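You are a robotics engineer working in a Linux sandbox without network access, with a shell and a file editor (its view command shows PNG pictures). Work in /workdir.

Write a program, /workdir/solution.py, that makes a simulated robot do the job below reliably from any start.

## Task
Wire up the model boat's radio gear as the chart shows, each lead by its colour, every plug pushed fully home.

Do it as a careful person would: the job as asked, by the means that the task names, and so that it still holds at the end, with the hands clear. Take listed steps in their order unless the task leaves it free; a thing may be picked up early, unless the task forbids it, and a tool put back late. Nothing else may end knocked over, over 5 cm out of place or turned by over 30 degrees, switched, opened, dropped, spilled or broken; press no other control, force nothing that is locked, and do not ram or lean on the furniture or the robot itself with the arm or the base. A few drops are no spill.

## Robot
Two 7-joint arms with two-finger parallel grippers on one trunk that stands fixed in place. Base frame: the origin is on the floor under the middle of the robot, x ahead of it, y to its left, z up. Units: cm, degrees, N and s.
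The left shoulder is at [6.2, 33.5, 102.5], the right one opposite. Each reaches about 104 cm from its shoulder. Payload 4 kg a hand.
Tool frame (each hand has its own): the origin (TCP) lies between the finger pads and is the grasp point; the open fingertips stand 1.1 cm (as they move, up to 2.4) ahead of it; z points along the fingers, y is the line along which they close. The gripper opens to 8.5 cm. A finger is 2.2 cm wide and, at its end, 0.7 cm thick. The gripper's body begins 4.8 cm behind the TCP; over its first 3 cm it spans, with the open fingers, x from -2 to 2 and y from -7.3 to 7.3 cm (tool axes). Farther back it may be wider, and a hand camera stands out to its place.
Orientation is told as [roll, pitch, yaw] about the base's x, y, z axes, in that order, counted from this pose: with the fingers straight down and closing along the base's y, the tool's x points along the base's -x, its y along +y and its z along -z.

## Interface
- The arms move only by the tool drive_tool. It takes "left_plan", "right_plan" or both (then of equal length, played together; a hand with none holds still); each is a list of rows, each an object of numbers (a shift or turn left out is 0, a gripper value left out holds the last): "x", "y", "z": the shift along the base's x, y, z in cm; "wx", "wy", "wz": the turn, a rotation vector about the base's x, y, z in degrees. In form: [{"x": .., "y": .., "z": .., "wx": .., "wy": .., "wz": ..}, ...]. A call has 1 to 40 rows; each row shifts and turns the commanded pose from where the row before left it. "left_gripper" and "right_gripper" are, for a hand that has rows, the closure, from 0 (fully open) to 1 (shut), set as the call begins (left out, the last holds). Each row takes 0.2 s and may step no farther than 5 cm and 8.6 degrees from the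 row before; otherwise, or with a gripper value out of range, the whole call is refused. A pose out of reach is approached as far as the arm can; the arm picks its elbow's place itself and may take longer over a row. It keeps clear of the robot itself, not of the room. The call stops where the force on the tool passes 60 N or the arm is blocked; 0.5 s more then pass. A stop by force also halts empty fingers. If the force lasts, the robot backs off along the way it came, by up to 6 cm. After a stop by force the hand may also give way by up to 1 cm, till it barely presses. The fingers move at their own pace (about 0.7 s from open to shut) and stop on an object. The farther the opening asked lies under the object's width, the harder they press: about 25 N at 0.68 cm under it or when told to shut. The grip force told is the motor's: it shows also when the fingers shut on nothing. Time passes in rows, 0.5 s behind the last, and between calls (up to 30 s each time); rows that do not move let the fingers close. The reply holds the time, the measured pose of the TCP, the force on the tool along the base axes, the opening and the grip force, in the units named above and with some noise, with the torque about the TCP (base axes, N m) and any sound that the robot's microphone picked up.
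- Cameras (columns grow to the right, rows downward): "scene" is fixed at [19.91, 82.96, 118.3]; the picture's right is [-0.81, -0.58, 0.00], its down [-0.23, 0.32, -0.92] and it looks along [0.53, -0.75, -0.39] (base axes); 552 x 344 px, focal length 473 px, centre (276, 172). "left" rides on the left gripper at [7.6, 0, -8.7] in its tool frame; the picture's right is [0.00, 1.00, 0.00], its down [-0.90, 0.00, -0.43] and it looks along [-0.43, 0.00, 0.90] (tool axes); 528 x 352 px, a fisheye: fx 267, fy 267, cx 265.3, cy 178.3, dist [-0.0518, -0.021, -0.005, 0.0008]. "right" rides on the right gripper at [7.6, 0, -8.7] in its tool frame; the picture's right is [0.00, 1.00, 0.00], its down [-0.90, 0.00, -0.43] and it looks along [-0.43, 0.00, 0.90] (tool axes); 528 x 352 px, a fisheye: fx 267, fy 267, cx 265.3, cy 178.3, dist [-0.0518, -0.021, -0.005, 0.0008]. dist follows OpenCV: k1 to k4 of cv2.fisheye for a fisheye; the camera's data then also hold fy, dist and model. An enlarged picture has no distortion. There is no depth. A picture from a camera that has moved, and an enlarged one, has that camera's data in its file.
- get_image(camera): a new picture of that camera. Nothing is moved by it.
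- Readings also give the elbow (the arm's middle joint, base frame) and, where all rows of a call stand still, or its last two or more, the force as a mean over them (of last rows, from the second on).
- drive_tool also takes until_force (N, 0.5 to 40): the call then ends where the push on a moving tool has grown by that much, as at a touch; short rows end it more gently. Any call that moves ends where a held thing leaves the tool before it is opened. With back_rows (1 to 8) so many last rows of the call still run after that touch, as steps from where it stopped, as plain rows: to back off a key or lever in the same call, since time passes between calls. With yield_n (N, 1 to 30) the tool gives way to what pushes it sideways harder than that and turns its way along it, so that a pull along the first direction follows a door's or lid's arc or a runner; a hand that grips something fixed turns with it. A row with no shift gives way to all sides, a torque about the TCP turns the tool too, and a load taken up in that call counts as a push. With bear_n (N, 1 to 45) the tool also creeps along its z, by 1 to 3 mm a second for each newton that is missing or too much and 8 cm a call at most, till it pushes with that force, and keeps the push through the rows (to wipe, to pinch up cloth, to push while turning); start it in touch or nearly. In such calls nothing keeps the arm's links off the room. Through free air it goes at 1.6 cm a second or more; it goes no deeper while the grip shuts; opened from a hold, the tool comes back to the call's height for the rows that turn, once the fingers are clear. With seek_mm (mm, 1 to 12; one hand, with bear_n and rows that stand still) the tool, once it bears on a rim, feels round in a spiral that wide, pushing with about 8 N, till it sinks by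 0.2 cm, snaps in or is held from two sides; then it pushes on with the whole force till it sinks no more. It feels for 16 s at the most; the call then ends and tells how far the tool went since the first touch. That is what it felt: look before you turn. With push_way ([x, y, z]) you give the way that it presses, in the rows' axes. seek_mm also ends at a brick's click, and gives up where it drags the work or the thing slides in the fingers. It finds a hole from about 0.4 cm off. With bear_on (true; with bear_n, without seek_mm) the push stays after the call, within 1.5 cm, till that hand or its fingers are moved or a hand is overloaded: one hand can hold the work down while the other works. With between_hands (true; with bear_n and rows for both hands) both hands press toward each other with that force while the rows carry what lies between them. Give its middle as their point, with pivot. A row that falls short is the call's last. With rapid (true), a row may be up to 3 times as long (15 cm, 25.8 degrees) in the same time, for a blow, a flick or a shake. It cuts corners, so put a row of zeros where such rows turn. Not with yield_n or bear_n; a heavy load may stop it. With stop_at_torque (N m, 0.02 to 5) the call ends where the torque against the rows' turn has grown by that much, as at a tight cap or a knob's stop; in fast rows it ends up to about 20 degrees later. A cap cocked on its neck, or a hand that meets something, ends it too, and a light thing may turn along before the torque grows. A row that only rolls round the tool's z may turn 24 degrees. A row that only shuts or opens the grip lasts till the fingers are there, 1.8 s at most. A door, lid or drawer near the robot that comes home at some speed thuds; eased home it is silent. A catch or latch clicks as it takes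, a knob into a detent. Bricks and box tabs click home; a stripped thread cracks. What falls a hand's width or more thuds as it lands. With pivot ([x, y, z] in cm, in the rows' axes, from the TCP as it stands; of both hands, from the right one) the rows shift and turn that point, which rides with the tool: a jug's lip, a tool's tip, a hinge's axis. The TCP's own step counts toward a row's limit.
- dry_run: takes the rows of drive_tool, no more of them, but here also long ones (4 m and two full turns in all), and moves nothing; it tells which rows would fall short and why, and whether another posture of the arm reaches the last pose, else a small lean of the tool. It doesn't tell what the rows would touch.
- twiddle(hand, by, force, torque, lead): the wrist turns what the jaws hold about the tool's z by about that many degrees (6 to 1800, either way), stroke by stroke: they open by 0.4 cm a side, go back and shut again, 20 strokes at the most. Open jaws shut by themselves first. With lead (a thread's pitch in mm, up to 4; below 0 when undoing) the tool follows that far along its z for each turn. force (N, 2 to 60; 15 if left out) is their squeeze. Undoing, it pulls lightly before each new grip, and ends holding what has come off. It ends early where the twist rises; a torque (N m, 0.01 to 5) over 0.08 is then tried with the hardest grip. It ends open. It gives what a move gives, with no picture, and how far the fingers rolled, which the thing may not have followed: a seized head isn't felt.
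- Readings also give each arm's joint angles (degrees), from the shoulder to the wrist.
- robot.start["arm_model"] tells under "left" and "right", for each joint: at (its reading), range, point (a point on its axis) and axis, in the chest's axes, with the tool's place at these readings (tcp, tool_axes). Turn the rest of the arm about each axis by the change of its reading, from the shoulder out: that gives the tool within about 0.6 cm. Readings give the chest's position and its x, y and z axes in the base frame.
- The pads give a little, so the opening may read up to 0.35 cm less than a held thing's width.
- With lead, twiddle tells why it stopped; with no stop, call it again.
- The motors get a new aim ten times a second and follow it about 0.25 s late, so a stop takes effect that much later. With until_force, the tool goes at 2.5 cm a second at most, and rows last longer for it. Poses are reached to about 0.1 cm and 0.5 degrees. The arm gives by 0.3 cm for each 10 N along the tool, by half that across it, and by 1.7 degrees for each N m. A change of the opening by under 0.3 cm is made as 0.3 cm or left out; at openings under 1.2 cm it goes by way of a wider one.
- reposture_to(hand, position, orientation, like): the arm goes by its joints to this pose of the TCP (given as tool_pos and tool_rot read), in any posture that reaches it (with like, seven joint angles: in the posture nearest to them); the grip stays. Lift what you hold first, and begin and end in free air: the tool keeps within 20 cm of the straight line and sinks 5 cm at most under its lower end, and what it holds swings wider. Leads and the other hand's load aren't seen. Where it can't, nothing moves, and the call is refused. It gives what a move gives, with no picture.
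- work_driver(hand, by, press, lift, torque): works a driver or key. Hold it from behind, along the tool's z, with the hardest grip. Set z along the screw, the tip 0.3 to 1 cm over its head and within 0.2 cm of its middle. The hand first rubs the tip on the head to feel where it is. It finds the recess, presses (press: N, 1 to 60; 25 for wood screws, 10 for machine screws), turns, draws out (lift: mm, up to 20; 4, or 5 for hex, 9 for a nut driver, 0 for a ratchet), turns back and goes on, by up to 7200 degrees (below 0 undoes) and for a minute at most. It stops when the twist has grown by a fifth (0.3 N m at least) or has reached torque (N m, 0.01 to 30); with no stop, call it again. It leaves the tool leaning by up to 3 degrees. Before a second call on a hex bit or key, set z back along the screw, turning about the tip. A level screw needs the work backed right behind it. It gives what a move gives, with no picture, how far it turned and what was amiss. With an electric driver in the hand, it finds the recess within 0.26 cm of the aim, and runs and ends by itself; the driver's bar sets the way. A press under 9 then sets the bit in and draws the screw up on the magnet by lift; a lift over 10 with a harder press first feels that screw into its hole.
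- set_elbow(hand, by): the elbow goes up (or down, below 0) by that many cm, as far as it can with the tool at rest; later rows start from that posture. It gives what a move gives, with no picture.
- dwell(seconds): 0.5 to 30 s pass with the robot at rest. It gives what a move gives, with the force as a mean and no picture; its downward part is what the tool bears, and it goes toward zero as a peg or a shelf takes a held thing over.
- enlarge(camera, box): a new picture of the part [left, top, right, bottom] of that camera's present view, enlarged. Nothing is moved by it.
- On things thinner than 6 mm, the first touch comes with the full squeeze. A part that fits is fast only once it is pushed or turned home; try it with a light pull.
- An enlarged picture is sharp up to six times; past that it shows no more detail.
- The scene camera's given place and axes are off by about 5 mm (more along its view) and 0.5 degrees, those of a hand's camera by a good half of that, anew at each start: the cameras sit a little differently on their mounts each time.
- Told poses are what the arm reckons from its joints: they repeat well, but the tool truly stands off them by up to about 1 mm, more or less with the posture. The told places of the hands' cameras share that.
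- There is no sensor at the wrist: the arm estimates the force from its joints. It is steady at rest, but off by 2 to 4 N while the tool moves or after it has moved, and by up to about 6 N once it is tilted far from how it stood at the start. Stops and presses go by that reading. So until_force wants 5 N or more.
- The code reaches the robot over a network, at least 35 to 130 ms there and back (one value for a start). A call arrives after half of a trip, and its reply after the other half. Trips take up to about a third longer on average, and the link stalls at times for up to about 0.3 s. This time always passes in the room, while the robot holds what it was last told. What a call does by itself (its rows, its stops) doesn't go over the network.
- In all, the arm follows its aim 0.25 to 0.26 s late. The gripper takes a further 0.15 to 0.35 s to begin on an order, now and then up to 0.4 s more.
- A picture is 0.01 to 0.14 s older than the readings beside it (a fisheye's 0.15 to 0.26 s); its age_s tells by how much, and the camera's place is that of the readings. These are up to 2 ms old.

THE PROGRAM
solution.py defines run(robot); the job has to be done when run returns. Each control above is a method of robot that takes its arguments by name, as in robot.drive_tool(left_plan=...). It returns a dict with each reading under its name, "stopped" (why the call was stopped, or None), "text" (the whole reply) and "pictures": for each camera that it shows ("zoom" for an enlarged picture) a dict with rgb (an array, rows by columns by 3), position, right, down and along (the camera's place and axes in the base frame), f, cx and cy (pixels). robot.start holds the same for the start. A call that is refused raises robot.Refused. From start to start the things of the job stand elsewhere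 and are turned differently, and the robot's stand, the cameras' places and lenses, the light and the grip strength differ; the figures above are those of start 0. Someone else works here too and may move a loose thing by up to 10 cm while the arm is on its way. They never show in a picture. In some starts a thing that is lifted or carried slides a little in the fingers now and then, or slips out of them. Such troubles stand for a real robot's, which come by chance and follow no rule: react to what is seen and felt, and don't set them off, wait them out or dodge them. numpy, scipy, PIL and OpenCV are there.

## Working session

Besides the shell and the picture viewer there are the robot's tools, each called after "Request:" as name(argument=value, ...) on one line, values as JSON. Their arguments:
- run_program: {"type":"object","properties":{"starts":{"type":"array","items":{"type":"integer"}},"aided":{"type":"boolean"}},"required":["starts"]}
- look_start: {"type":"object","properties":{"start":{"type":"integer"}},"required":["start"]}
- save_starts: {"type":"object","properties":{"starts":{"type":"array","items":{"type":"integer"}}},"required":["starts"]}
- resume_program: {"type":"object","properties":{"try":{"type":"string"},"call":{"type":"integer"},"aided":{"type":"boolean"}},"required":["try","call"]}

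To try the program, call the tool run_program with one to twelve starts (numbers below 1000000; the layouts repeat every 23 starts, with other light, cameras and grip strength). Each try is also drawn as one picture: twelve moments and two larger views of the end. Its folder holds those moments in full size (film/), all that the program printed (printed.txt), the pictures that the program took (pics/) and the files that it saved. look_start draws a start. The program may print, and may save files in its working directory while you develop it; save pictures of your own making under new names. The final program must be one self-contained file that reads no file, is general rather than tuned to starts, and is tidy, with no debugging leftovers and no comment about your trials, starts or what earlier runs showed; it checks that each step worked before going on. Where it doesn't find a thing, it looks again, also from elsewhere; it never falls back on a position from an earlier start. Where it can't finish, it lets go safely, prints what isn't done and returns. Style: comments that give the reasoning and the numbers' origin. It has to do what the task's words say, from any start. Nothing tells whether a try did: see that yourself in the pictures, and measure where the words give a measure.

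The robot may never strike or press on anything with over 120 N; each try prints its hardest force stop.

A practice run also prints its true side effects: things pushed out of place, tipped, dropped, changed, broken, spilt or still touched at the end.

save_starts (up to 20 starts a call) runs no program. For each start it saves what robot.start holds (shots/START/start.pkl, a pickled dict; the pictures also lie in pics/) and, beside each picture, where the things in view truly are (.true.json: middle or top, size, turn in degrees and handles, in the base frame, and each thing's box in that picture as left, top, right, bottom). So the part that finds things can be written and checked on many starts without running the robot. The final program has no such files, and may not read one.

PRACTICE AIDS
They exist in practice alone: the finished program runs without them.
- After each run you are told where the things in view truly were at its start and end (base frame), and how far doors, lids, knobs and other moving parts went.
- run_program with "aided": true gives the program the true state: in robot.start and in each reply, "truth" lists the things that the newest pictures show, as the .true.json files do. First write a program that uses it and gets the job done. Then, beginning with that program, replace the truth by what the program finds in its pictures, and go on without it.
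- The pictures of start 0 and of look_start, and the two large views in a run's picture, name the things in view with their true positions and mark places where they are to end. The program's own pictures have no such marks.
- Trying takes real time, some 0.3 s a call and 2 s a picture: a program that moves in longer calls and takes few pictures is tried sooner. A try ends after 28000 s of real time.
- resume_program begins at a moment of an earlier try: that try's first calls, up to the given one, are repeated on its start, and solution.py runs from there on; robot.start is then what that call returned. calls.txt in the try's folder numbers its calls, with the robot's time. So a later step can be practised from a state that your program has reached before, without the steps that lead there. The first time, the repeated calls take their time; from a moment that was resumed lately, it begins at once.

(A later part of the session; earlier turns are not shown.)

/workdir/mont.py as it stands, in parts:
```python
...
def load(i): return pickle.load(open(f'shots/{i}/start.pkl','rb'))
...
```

```bash
cd /workdir && for r in 012_start0 012_start2 012_start3; do echo $r; grep -B7 -E "pushed \[\]" runs/$r/log.txt | grep -v "seat\|hold" | sed 's/ J \[.*\] el [0-9]*//; s/drive //' | cut -c1-200 | head -34; done
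```

```text
012_start0
  <518> 1027.3 l n=9 [58.85, 22.68, 81.18] [2.3, 82.0, -173.8] F [-0.4, -1.2, 1.5] g 1.29 22.9 stopped in row 7 (left hand): the force on the tool changed by as much as was asked; the c 
  <519> 1028.2 l n=1 [58.87, 22.68, 81.25] [1.2, 81.4, -174.8] F [0.5, -0.5, 0.8] g 1.29 22.8  
[519]   first 0.13 []
  <520> 1045.4 l n=3 [59.15, 22.91, 80.78] [5.4, 82.0, -175.0] F [-1.9, -4.8, 8.4] g 1.33 22.4  ['the left tool went since the first touch: [0.29, 0.21, -0.42]']
[520]   seek 0.45 [ 0.24  0.13 -0.58] 90.6 []
  <521> 1048.9 l n=22 [59.38, 22.83, 80.39] [7.7, 83.8, -172.8] F [-1.3, -1.8, 4.7] g 1.29 22.7 stopped in row 15 (left hand): the force on the tool changed by as much as was asked; the  
  <522> 1052.9 l n=22 [59.53, 22.83, 80.13] [12.5, 85.8, -168.0] F [-2.6, -2.4, 3.7] g 1.29 23.2 stopped in row 17 (left hand): the force on the tool changed by as much as was asked; the  
[522]   pushed [] [ 0.77  0.04 -0.09] 94.5
012_start2
  <70> 100.4 l n=9 [58.75, 13.84, 80.72] [0.0, 81.2, 168.0] F [0.4, -1.4, -0.9] g 1.28 29.1 stopped in row 5 (left hand): the force on the tool changed by as much as was asked; the c 
  <71> 101.2 l n=1 [58.75, 13.84, 80.74] [0.0, 81.2, 167.9] F [0.3, -1.4, -0.9] g 1.28 29.2  
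[71]   first 0.04 []
  <72> 118.3 l n=3 [59.19, 13.68, 80.06] [-3.4, 83.3, 166.0] F [6.5, 0.1, 6.2] g 1.28 28.6  ['the left tool went since the first touch: [0.43, -0.15, -0.48]']
[72]   seek 0.61 [ 0.46 -0.25 -0.65] 92.1 []
  <73> 122.8 l n=22 [59.2, 13.69, 79.11] [-2.6, 85.1, 166.8] F [1.2, 0.1, 0.6] g 1.28 28.8 stopped in row 20 (left hand): the force on the tool changed by as much as was asked; the  
  <74> 126.3 l n=22 [59.19, 13.7, 79.08] [-1.6, 85.6, 167.8] F [-2.5, 0.4, 2.8] g 1.28 28.8 stopped in row 15 (left hand): the force on the tool changed by as much as was asked; the  
[74]   pushed [] [ 0.49 -0.23 -0.55] 94.3
--
  <261> 486.3 r n=11 [58.96, -32.09, 81.65] [-1.2, 79.3, 163.2] F [-0.5, 0.7, -0.7] g 1.28 27.1 stopped in row 6 (right hand): the force on the tool changed by as much as was asked; the  
  <262> 487.1 r n=1 [58.97, -32.08, 81.67] [-1.2, 79.3, 163.2] F [-0.5, 0.7, -0.7] g 1.28 27.4  
[262]   first -0.09 []
  <263> 490.9 r n=3 [58.78, -32.05, 80.86] [-2.3, 80.5, 161.9] F [0.8, -0.3, 0.0] g 1.28 27.0 stopped in row 3 (right hand): it sank and bears again, or is held from two sides; the com ['the right too
[263]   seek 0.76 [-0.01 -0.1  -0.67] 91.4 []
  <264> 494.2 r n=22 [59.03, -32.12, 80.67] [-2.6, 80.9, 161.2] F [-0.9, -1.3, 0.4] g 1.28 26.8 stopped in row 12 (right hand): the force on the tool changed by as much as was asked; the 
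  <265> 499.2 r n=22 [59.28, -32.17, 79.63] [-1.7, 81.8, 162.3] F [-5.7, -3.2, 24.2] g 1.28 26.3  
[265]   pushed [] [ 0.49 -0.23 -0.46] 92.7
--
  <360> 665.1 r n=11 [59.09, -16.74, 81.43] [0.1, 78.5, -167.8] F [0.3, -0.4, -0.4] g 1.28 28.8 stopped in row 4 (right hand): the force on the tool changed by as much as was asked; the  
  <361> 665.8 r n=1 [59.08, -16.75, 81.43] [0.1, 78.5, -167.9] F [0.3, -0.2, -0.3] g 1.28 29.0  
[361]   first -0.35 []
  <362> 669.5 r n=3 [58.92, -16.79, 80.5] [0.5, 79.8, -167.7] F [0.1, 0.6, 0.7] g 1.28 28.9 stopped in row 3 (right hand): it sank and bears again, or is held from two sides; the com ['the right tool 
[362]   seek 0.87 [ 0.06 -0.   -0.53] 91.7 []
  <363> 672.7 r n=22 [59.03, -16.79, 80.31] [0.7, 81.7, -167.4] F [-0.4, -1.0, 0.2] g 1.28 29.2 stopped in row 13 (right hand): the force on the tool changed by as much as was asked; the 
  <364> 677.7 r n=22 [59.3, -16.71, 79.17] [0.6, 83.4, -167.7] F [-4.0, -2.4, 24.3] g 1.28 28.0  
[364]   pushed [] [ 0.52  0.09 -0.33] 95.3
012_start3
  <133> 250.7 l n=9 [58.65, 17.47, 80.85] [-2.1, 82.1, 170.3] F [-2.4, -2.2, -0.5] g 1.29 29.8 stopped in row 5 (left hand): the force on the tool changed by as much as was asked; the c 
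  <134> 251.4 l n=1 [58.74, 17.5, 80.85] [-2.6, 82.2, 169.9] F [-1.0, -0.6, 0.1] g 1.29 30.0  
[134]   first -0.0 []
  <135> 264.4 l n=3 [58.5, 17.46, 80.25] [-19.4, 85.2, 151.3] F [-1.3, 0.3, -0.5] g 1.29 29.3 stopped in row 3 (left hand): it sank and bears again, or is held from two sides; the comm ['the left tool
[135]   seek 0.49 [-0.05 -0.16 -0.48] 93.2 []
  <136> 267.4 l n=22 [58.46, 17.46, 80.22] [-26.3, 85.9, 144.5] F [-2.3, 0.5, 0.0] g 1.29 29.7 stopped in row 12 (left hand): the force on the tool changed by as much as was asked; the  
  <137> 270.8 l n=22 [58.44, 17.47, 80.16] [-32.8, 86.8, 138.1] F [-0.7, 0.6, 0.6] g 1.29 29.7 stopped in row 14 (left hand): the force on the tool changed by as much as was asked; the  
[137]   pushed [] [-0.1  -0.14  0.5 ] 95.1
--
  <188> 378.0 l n=9 [58.81, 27.35, 80.78] [0.4, 82.1, -167.3] F [1.4, -0.4, -1.2] g 1.29 31.3 stopped in row 5 (left hand): the force on the tool changed by as much as was asked; the c 
  <189> 378.8 l n=1 [58.77, 27.33, 80.77] [0.2, 82.1, -167.6] F [1.1, -0.1, -0.8] g 1.29 31.4  
[189]   first -0.01 []
  <190> 391.7 l n=3 [58.53, 27.29, 80.11] [-16.4, 86.7, 174.5] F [1.6, -0.2, 0.2] g 1.29 31.2 stopped in row 3 (left hand): it sank and bears again, or is held from two sides; the comm ['the left tool
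[190]   seek 0.5 [ 0.02 -0.19 -0.48] 94.7 []
  <191> 394.6 l n=22 [58.5, 27.28, 80.08] [-23.2, 87.4, 167.8] F [0.8, 0.3, 3.4] g 1.29 32.2 stopped in row 12 (left hand): the force on the tool changed by as much as was asked; the  
  <192> 398.0 l n=22 [58.45, 27.26, 80.03] [-43.4, 88.3, 147.7] F [-1.8, 1.2, 3.3] g 1.29 31.7 stopped in row 14 (left hand): the force on the tool changed by as much as was asked; the  
[192]   pushed [] [-0.09 -0.22  0.51] 96.7
--
[424]   hole [0.16 0.01 0.  ]
  <425> 844.7 r n=4 [58.99, -22.48, 82.49] [0.3, 72.6, 176.5] F [2.0, 3.5, 4.3] g 1.29 31.4  
  <426> 846.9 r n=11 [58.99, -22.46, 81.46] [1.2, 72.4, 176.9] F [1.8, 1.8, 6.4] g 1.29 31.9 stopped in row 8 (right hand): the force on the tool changed by as much as was asked; the  
  <427> 847.6 r n=1 [59.0, -22.48, 81.49] [0.0, 72.2, 175.7] F [2.4, 1.3, 6.1] g 1.29 31.6  
[427]   first 0.53 []
  <428> 851.4 r n=22 [58.99, -22.47, 80.92] [0.2, 72.9, 175.8] F [2.6, 3.2, 7.0] g 1.29 31.6 stopped in row 16 (right hand): the force on the tool changed by as much as was asked; the 
  <429> 854.8 r n=22 [59.01, -22.48, 80.87] [0.1, 72.6, 176.0] F [3.0, 3.3, 7.6] g 1.29 31.7 stopped in row 14 (right hand): the force on the tool changed by as much as was asked; the 
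[429]   pushed [] [ 0.2  -0.02  0.26] 90.3
```

```bash
cd /workdir && grep -E "^\[4[4-7][0-9]\]|^  <4[5-7][0-9]>" runs/012_start0/log.txt | grep -v "    \(red\|orange\|blue\|green\|white\) " | sed 's/ J \[.*\] el [0-9]*//; s/drive //' | cut -c1-170 | sed -n '1,34p'; grep calib runs/012_start0/log.txt | cut -c1-80; python3 - <<'E'
import json
d=json.load(open('/workdir/shots/0/pics/000_scene.true.json')) if __import__('os').path.exists('/workdir/shots/0/pics/000_scene.true.json') else None
t=d['things'] if isinstance(d,dict) and 'things' in d else d
for x in t: print({k:v for k,v in x.items() if k!='box'})
E
```

```text
[446]    yellow 0.93[71.2 -7.8  0.7 75.2 -2.2]
  <450> 907.0 r n=7 [66.98, 0.49, 93.07] [0.0, 20.1, -167.1] F [1.2, -0.9, 0.1] g 8.5 0.0  
  <452> 909.6 r n=9 [71.05, -17.04, 93.01] [-0.1, 20.2, -167.1] F [1.1, -1.6, -0.7] g 8.5 0.1  
[453]    yellow 0.90[71.1 -7.9  0.2 75.  -1.7]
[453]   option left [71.13 -7.93 74.74 75.03 -1.7 ] None clutter 0.08
[453]   option right [71.13 -7.93 74.74 75.03 -1.7 ] (0, array([-0.35,  0.  ,  1.89])) clutter 0.08
[453] CONNECT yellow CONTROLLER SIGNAL right
  <454> 916.3 r n=16 [71.28, -7.46, 80.06] [0.0, -1.9, -104.8] F [1.1, -0.9, 0.9] g 2.52 0.0  
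[455]   close 0.95 [ 0.06  0.12  0.   -0.31  0.  ]
  <456> 918.0 r n=4 [71.3, -7.42, 78.63] [0.0, -1.9, -105.3] F [2.0, -0.6, 0.7] g 2.52 0.1  
  <457> 919.8 r n=12 [71.42, -7.43, 77.93] [-0.7, -1.5, -105.4] F [3.6, -0.8, 0.7] g 2.52 0.2 stopped in row 6 (right hand): the force on the tool changed by as much as w
  <458> 920.8 r n=1 [71.42, -7.43, 77.95] [-0.6, -1.5, -105.4] F [5.3, -0.9, -0.1] g 2.48 0.1  
[458]   touch 1.33
[458] SETBACK something is in the fingers' way
  <459> 921.6 r n=1 [71.42, -7.43, 77.95] [-0.6, -1.6, -105.4] F [5.4, -1.0, -0.1] g 2.48 0.1  
  <460> 924.4 r n=10 [71.21, -7.36, 96.16] [3.3, 0.9, -105.4] F [0.7, -0.5, -0.2] g 2.52 0.0  
  <461> 929.1 r n=20 [50.01, -52.05, 104.1] [0.3, 10.1, 179.9] F [0.7, -1.5, 0.1] g 2.52 0.2  
  <462> 932.5 l n=14 [56.78, 18.88, 94.17] [0.0, 19.9, 170.6] F [-0.8, 0.0, -1.8] g 8.5 0.0  
  <464> 936.6 l n=16 [50.01, 52.08, 104.11] [0.0, 9.9, 180.0] F [0.5, -1.6, 0.9] g 8.5 0.0  
  <465> 940.6 r n=17 [57.3, -11.09, 93.03] [-0.1, 19.8, -167.1] F [0.9, -1.5, 0.6] g 8.5 0.0  
  <467> 943.0 r n=8 [67.04, 0.34, 92.96] [0.2, 20.2, -167.0] F [1.5, -1.4, 0.4] g 8.5 0.1  
  <469> 945.3 r n=8 [71.04, -17.16, 93.0] [-0.3, 20.1, -167.1] F [0.8, -1.9, -0.6] g 8.5 0.0  
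[470]    yellow 0.92[71.1 -7.9  0.2 75.  -2.1]
[470]   option left [71.14 -7.89 74.75 75.02 -2.08] None clutter 0.08
[470]   option right [71.14 -7.89 74.75 75.02 -2.08] (0, array([-0.35,  0.  ,  1.9 ])) clutter 0.08
[470] CONNECT yellow CONTROLLER SIGNAL right
  <471> 952.2 r n=16 [71.24, -7.34, 80.06] [0.1, -2.2, -104.9] F [0.5, -1.9, 0.1] g 2.48 0.1  
[472]   close 1.0 [ 0.06  0.09  0.   -0.24  0.  ]
  <473> 953.8 r n=4 [71.25, -7.33, 78.64] [0.1, -2.2, -105.4] F [0.8, -1.7, 0.4] g 2.48 0.1  
  <474> 955.5 r n=12 [71.38, -7.46, 78.06] [-0.4, -2.3, -105.5] F [2.1, -1.6, 0.2] g 2.45 0.0 stopped in row 5 (right hand): the force on the tool changed by as much as w
  <475> 956.4 r n=1 [71.34, -7.33, 78.29] [-0.2, -2.1, -105.4] F [1.6, -1.5, 0.3] g 2.45 0.0  
[475]   touch 1.66
[475] SETBACK something is in the fingers' way
  <476> 957.2 r n=1 [71.33, -7.32, 78.28] [-0.3, -2.1, -105.4] F [2.2, -1.6, 0.7] g 2.45 0.0  
[25] calib [60.87 10.82 74.15 -0.11  0.03  0.06  0.12  0.09 -0.02 -0.07  0.03 -0
{'name': 'red lead', 'centre': [84.5, 35.9, 74.2], 'corners': [[78.2, 32.1, 74.6], [89.3, 34.2, 74.2], [88.4, 39.5, 74.2], [77.3, 37.5, 74.6]], 'top_z': 74.6}
{'name': 'red plug', 'centre': [75.3, 37.2, 74.6], 'size': [1.3, 1.3, 4.6], 'yaw': -81.0, 'tilt': 90, 'foot_top_z': [74.0, 75.3]}
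{'name': 'red plug', 'centre': [76.2, 31.7, 74.6], 'size': [1.3, 1.3, 4.6], 'yaw': -81.0, 'tilt': 90, 'foot_top_z': [74.0, 75.3]}
{'name': 'orange lead', 'centre': [81.6, 45.1, 74.2], 'corners': [[74.9, 42.0, 74.6], [86.0, 42.7, 74.2], [85.4, 48.3, 74.2], [74.6, 47.5, 74.6]], 'top_z': 74.6}
{'name': 'orange plug', 'centre': [72.5, 47.4, 74.6], 'size': [1.3, 1.3, 4.6], 'yaw': -87.0, 'tilt': 90, 'foot_top_z': [74.0, 75.3]}
{'name': 'orange plug', 'centre': [72.8, 41.8, 74.6], 'size': [1.3, 1.3, 4.6], 'yaw': -87.0, 'tilt': 90, 'foot_top_z': [74.0, 75.3]}
{'name': 'blue lead', 'centre': [85.1, 23.4, 74.2], 'corners': [[88.4, 18.6, 74.2], [89.6, 23.5, 74.2], [78.0, 27.4, 74.6], [79.4, 22.1, 74.6]], 'top_z': 74.6}
{'name': 'blue plug', 'centre': [76.0, 26.9, 74.6], 'size': [1.3, 1.3, 4.6], 'yaw': -75.0, 'tilt': 90, 'foot_top_z': [73.9, 75.3]}
{'name': 'blue plug', 'centre': [77.4, 21.6, 74.6], 'size': [1.3, 1.3, 4.6], 'yaw': -75.0, 'tilt': 90, 'foot_top_z': [74.0, 75.3]}
{'name': 'yellow lead', 'centre': [87.5, -5.6, 74.2], 'corners': [[87.6, -11.7, 74.2], [90.3, -10.0, 74.2], [86.4, -0.5, 74.2], [81.5, -0.9, 74.6]], 'top_z': 74.6}
{'name': 'yellow plug', 'centre': [79.5, -2.0, 74.6], 'size': [1.3, 1.3, 5.0], 'yaw': -63.0, 'tilt': 90, 'foot_top_z': [74.0, 75.3]}
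{'name': 'yellow plug', 'centre': [82.0, -6.9, 74.6], 'size': [1.3, 1.3, 5.0], 'yaw': -63.0, 'tilt': 90, 'foot_top_z': [74.0, 75.3]}
{'name': 'green lead', 'centre': [82.8, -16.4, 74.2], 'corners': [[76.9, -20.9, 74.6], [87.8, -17.6, 74.2], [86.8, -13.1, 74.2], [75.5, -15.5, 74.6]], 'top_z': 74.6}
{'name': 'green plug', 'centre': [73.2, -16.1, 74.6], 'size': [1.3, 1.3, 5.0], 'yaw': -75.0, 'tilt': 90, 'foot_top_z': [74.0, 75.3]}
{'name': 'green plug', 'centre': [74.7, -21.4, 74.6], 'size': [1.3, 1.3, 5.0], 'yaw': -75.0, 'tilt': 90, 'foot_top_z': [74.0, 75.3]}
{'name': 'white lead', 'centre': [84.9, 12.0, 74.2], 'corners': [[88.6, 7.9, 74.2], [89.8, 12.8, 74.2], [77.5, 15.0, 74.6], [79.2, 9.8, 74.6]], 'top_z': 74.6}
```

```bash
cd /workdir && for r in 012_start2 012_start3; do echo $r; grep -A9 -E "pushed \[\]" runs/$r/log.txt | sed 's/ J \[.*\] el [0-9]*//; s/drive //; s/stopped in row/STOP/; s/(.* hand): the force on the tool changed by as much as was asked; the *c*o*//' | cut -c1-130 | head -44; done; grep -h -o "heard: [a-z ]*" runs/01[0-3]*/log.txt | sort | uniq -c
```

```text
012_start2
[74]   pushed [] [ 0.49 -0.23 -0.55] 94.3
  <75> 128.1 l n=1 [59.19, 13.7, 79.08] [-1.5, 85.6, 167.9] F [0.9, -0.1, -0.1] g 2.56 0.0  
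  <76> 129.8 l n=6 [55.83, 14.37, 79.73] [-1.1, 84.7, 168.3] F [1.5, -0.7, -0.1] g 2.56 0.1  
[77]   seat orange [ 0.51 -0.14 -0.01] [0.86] [0.78]
  <78> 132.5 l n=10 [59.28, 13.83, 82.78] [-0.4, 78.1, 168.9] F [1.4, 0.3, -0.7] g 2.56 0.1  
  <79> 133.7 l n=1 [59.28, 13.82, 82.79] [-0.3, 78.2, 169.0] F [1.3, 0.2, -0.9] g 0.68 28.1  
  <80> 136.9 l n=22 [59.45, 13.69, 82.64] [0.8, 80.0, 170.1] F [-0.1, 0.2, 0.7] g 0.68 27.8 STOP 13 
  <81> 141.3 l n=22 [59.67, 13.68, 82.26] [3.1, 82.4, 172.4] F [-1.3, 0.0, 0.0] g 0.72 28.8 STOP 19 
  <82> 142.5 l n=1 [59.78, 13.69, 82.26] [3.1, 82.4, 172.5] F [1.3, -0.1, -0.4] g 2.48 0.0  
  <83> 144.2 l n=6 [56.39, 14.29, 83.01] [-0.2, 82.2, 169.2] F [1.8, -0.7, -0.5] g 2.48 0.0  
--
[265]   pushed [] [ 0.49 -0.23 -0.46] 92.7
  <266> 500.8 r n=1 [59.29, -32.17, 79.63] [-1.4, 81.7, 162.6] F [0.1, -0.3, 0.2] g 2.56 0.0  
  <267> 501.5 r n=6 [59.24, -32.15, 79.66] [-0.3, 80.7, 163.7] F [3.4, -0.9, 7.3] g 2.56 0.0  
[268]   seat green [ 0.57 -0.11  0.02] [0.82] [0.67]
  <269> 504.2 r n=10 [59.17, -32.02, 82.63] [-0.1, 77.2, 164.1] F [0.0, -0.4, -0.2] g 2.56 0.1  
  <270> 505.4 r n=1 [59.17, -32.04, 82.65] [-0.1, 77.2, 164.1] F [0.0, -0.7, 0.1] g 1.28 28.4  
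  <271> 508.9 r n=22 [59.27, -32.09, 82.33] [-0.4, 78.2, 163.6] F [0.5, -1.9, 1.5] g 1.28 28.2 STOP 15 
  <272> 513.8 r n=22 [59.33, -32.13, 80.86] [0.5, 78.8, 164.2] F [-4.0, -3.6, 20.6] g 1.28 28.5  ['heard: snap']
  <273> 515.8 r n=1 [59.32, -32.13, 80.84] [0.6, 78.9, 164.2] F [-0.8, 0.3, 0.2] g 2.56 0.1  
  <274> 517.0 r n=6 [57.18, -31.34, 80.13] [0.1, 77.1, 164.2] F [-0.5, -0.7, 1.0] g 2.56 0.0  
--
[364]   pushed [] [ 0.52  0.09 -0.33] 95.3
  <365> 679.3 r n=1 [59.36, -16.69, 79.12] [0.8, 83.2, -167.4] F [-1.2, 0.3, 0.6] g 2.56 0.1  
  <366> 680.4 r n=6 [58.07, -17.02, 78.98] [0.7, 82.9, -167.7] F [7.1, 1.3, 12.4] g 2.52 0.0  
[367]   seat yellow [ 0.62 -0.    0.01] [0.82] [0.69]
  <368> 683.1 r n=10 [58.73, -16.78, 81.56] [-0.1, 76.2, -168.2] F [-0.5, -0.5, 0.5] g 2.56 0.1  
[368] SETBACK the right hand did not get there (out of reach)
  <369> 683.9 r n=1 [58.72, -16.77, 81.57] [-0.1, 76.2, -168.2] F [-0.5, -0.4, 0.6] g 2.56 0.0  
  <370> 688.6 r n=14 [64.43, -14.95, 96.11] [-0.2, 12.3, -162.4] F [-0.7, 0.8, -1.4] g 2.56 0.1  
  <371> 690.6 r n=7 [56.85, -2.76, 94.17] [0.2, 19.7, -162.1] F [-0.3, -0.5, -0.3] g 8.52 0.1  
  <373> 693.7 r n=12 [69.07, -29.3, 92.93] [-0.2, 19.9, -177.7] F [-0.5, 0.2, -0.5] g 8.52 0.1  
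012_start3
[137]   pushed [] [-0.1  -0.14  0.5 ] 95.1
  <138> 272.1 l n=1 [58.44, 17.47, 80.15] [-32.7, 86.8, 138.1] F [-1.0, 0.4, -1.1] g 2.48 0.1  
  <139> 273.9 l n=6 [55.01, 17.98, 80.8] [-2.2, 87.4, 168.6] F [0.4, 0.6, -1.4] g 2.48 0.0  
[140]   seat orange [ 0.51 -0.06 -0.01] [0.99] [1.]
  <141> 276.3 l n=9 [59.28, 17.55, 82.78] [-0.9, 78.0, 170.0] F [-0.3, 1.0, -1.6] g 2.48 0.1  
  <142> 277.4 l n=1 [59.28, 17.58, 82.78] [-1.2, 78.0, 169.7] F [0.2, 1.8, -1.9] g 0.68 30.6  
  <143> 281.3 l n=22 [59.39, 17.42, 82.21] [0.5, 78.8, 171.3] F [1.5, 0.6, -0.4] g 0.68 30.9 STOP 17 ['heard: snap']
  <144> 282.5 l n=1 [59.18, 17.54, 82.09] [0.1, 78.1, 170.9] F [1.8, -1.0, -1.2] g 2.48 0.0  
  <145> 284.2 l n=6 [55.84, 18.07, 82.9] [0.1, 78.1, 171.0] F [1.4, -1.2, -0.8] g 2.48 0.0  
[146]   seat orange [ 0.04 -0.03 -0.03] [0.88] [0.92]
--
[192]   pushed [] [-0.09 -0.22  0.51] 96.7
  <193> 399.6 l n=1 [58.44, 27.26, 80.02] [-42.2, 88.2, 148.9] F [1.2, 2.1, -0.7] g 2.48 0.1  
  <194> 401.3 l n=6 [55.1, 26.63, 80.63] [-4.4, 88.5, -173.2] F [1.9, 1.8, -0.6] g 2.48 0.0  
[195]   seat red [ 0.67  0.02 -0.02] [0.64] [0.47]
  <196> 403.7 l n=9 [59.16, 27.63, 82.89] [0.5, 78.0, -168.5] F [0.4, 0.6, -2.8] g 2.48 0.2  
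  <197> 404.9 l n=1 [59.15, 27.65, 82.91] [0.2, 78.0, -168.8] F [0.3, 1.3, -2.6] g 0.68 31.1  
  <198> 408.0 l n=22 [59.33, 27.61, 82.84] [1.5, 78.8, -167.5] F [1.6, 1.8, 0.3] g 0.68 31.0 STOP 13 
  <199> 411.9 l n=22 [59.52, 27.7, 82.68] [2.2, 80.7, -166.7] F [-0.9, 0.7, 0.2] g 0.68 31.3 STOP 17 
  <200> 413.2 l n=1 [59.52, 27.7, 82.68] [2.2, 80.7, -166.7] F [-0.1, 0.8, -1.2] g 2.48 0.1  
  <201> 414.9 l n=6 [56.12, 27.02, 83.34] [-0.7, 80.5, -169.5] F [1.2, 0.5, 0.7] g 2.48 0.1  
--
[429]   pushed [] [ 0.2  -0.02  0.26] 90.3
  <430> 856.0 r n=1 [58.94, -22.51, 80.75] [1.0, 72.2, 176.9] F [2.4, 3.6, 4.9] g 2.48 0.0  
  <431> 857.7 r n=6 [55.46, -22.21, 81.5] [-0.3, 71.9, 175.7] F [3.7, 2.1, 4.1] g 2.48 0.1  
[432]   seat green [0.58 0.04 0.01] [0.8] [0.72]
  <433> 859.9 r n=8 [59.27, -22.51, 83.11] [-1.2, 78.2, 174.7] F [0.3, 3.7, 3.0] g 2.48 0.1  
  <434> 861.0 r n=1 [59.27, -22.5, 83.09] [-1.3, 78.1, 174.6] F [0.4, 4.2, 3.3] g 0.68 31.1  
  <435> 864.9 r n=22 [59.36, -22.5, 82.62] [-1.3, 78.7, 174.5] F [1.8, 3.9, 3.3] g 0.68 31.0 STOP 16 ['heard: snap']
  <436> 866.1 r n=1 [59.21, -22.48, 82.5] [0.2, 78.3, 175.9] F [2.4, 3.6, 3.6] g 2.48 0.1  
  <437> 867.8 r n=6 [55.8, -22.18, 83.25] [0.2, 78.3, 175.9] F [2.8, 2.8, 2.8] g 2.48 0.1  
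[438]   seat green [0.24 0.04 0.01] [0.77] [0.69]
      2 heard: pop
     36 heard: snap
      2 heard: thud
```

```bash
cd /workdir && cat truth.py | head -40; ls shots/0 shots/0/pics; python3 - <<'E'
import json,glob
for f in glob.glob('/workdir/shots/3/pics/*.true.json'):
    d=json.load(open(f)); t=d['things'] if isinstance(d,dict) and 'things' in d else d
    print(f,[ (x['name'],x.get('centre'),x.get('yaw')) for x in t if 'plug' not in x['name'] and 'lead' not in x['name']])
E
```

```text
import json,numpy as np
def plugs(i):
    seen={}
    for c in ['scene','left','right']:
        for t in json.load(open(f'shots/{i%23}/pics/000_{c}.true.json'))['things']:
            if 'plug' in t['name']: seen[(t['name'],tuple(t['centre']))]=t
    out=[]
    for (n,c),t in seen.items():
        p=np.radians(t['yaw']-90); u=np.array([np.cos(p),np.sin(p),0])
        out.append((n.split()[0],np.array([c[0],c[1],74.65])-u*(0.1 if t['size'][2]<4.8 else 0.3),u))
    return out
shots/0:
pics
start.pkl

shots/0/pics:
000_left.json
000_left.png
000_left.true.json
000_right.json
000_right.png
000_right.true.json
000_scene.json
000_scene.png
000_scene.true.json
/workdir/shots/3/pics/000_scene.true.json []
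/workdir/shots/3/pics/000_right.true.json []
/workdir/shots/3/pics/000_left.true.json []
```

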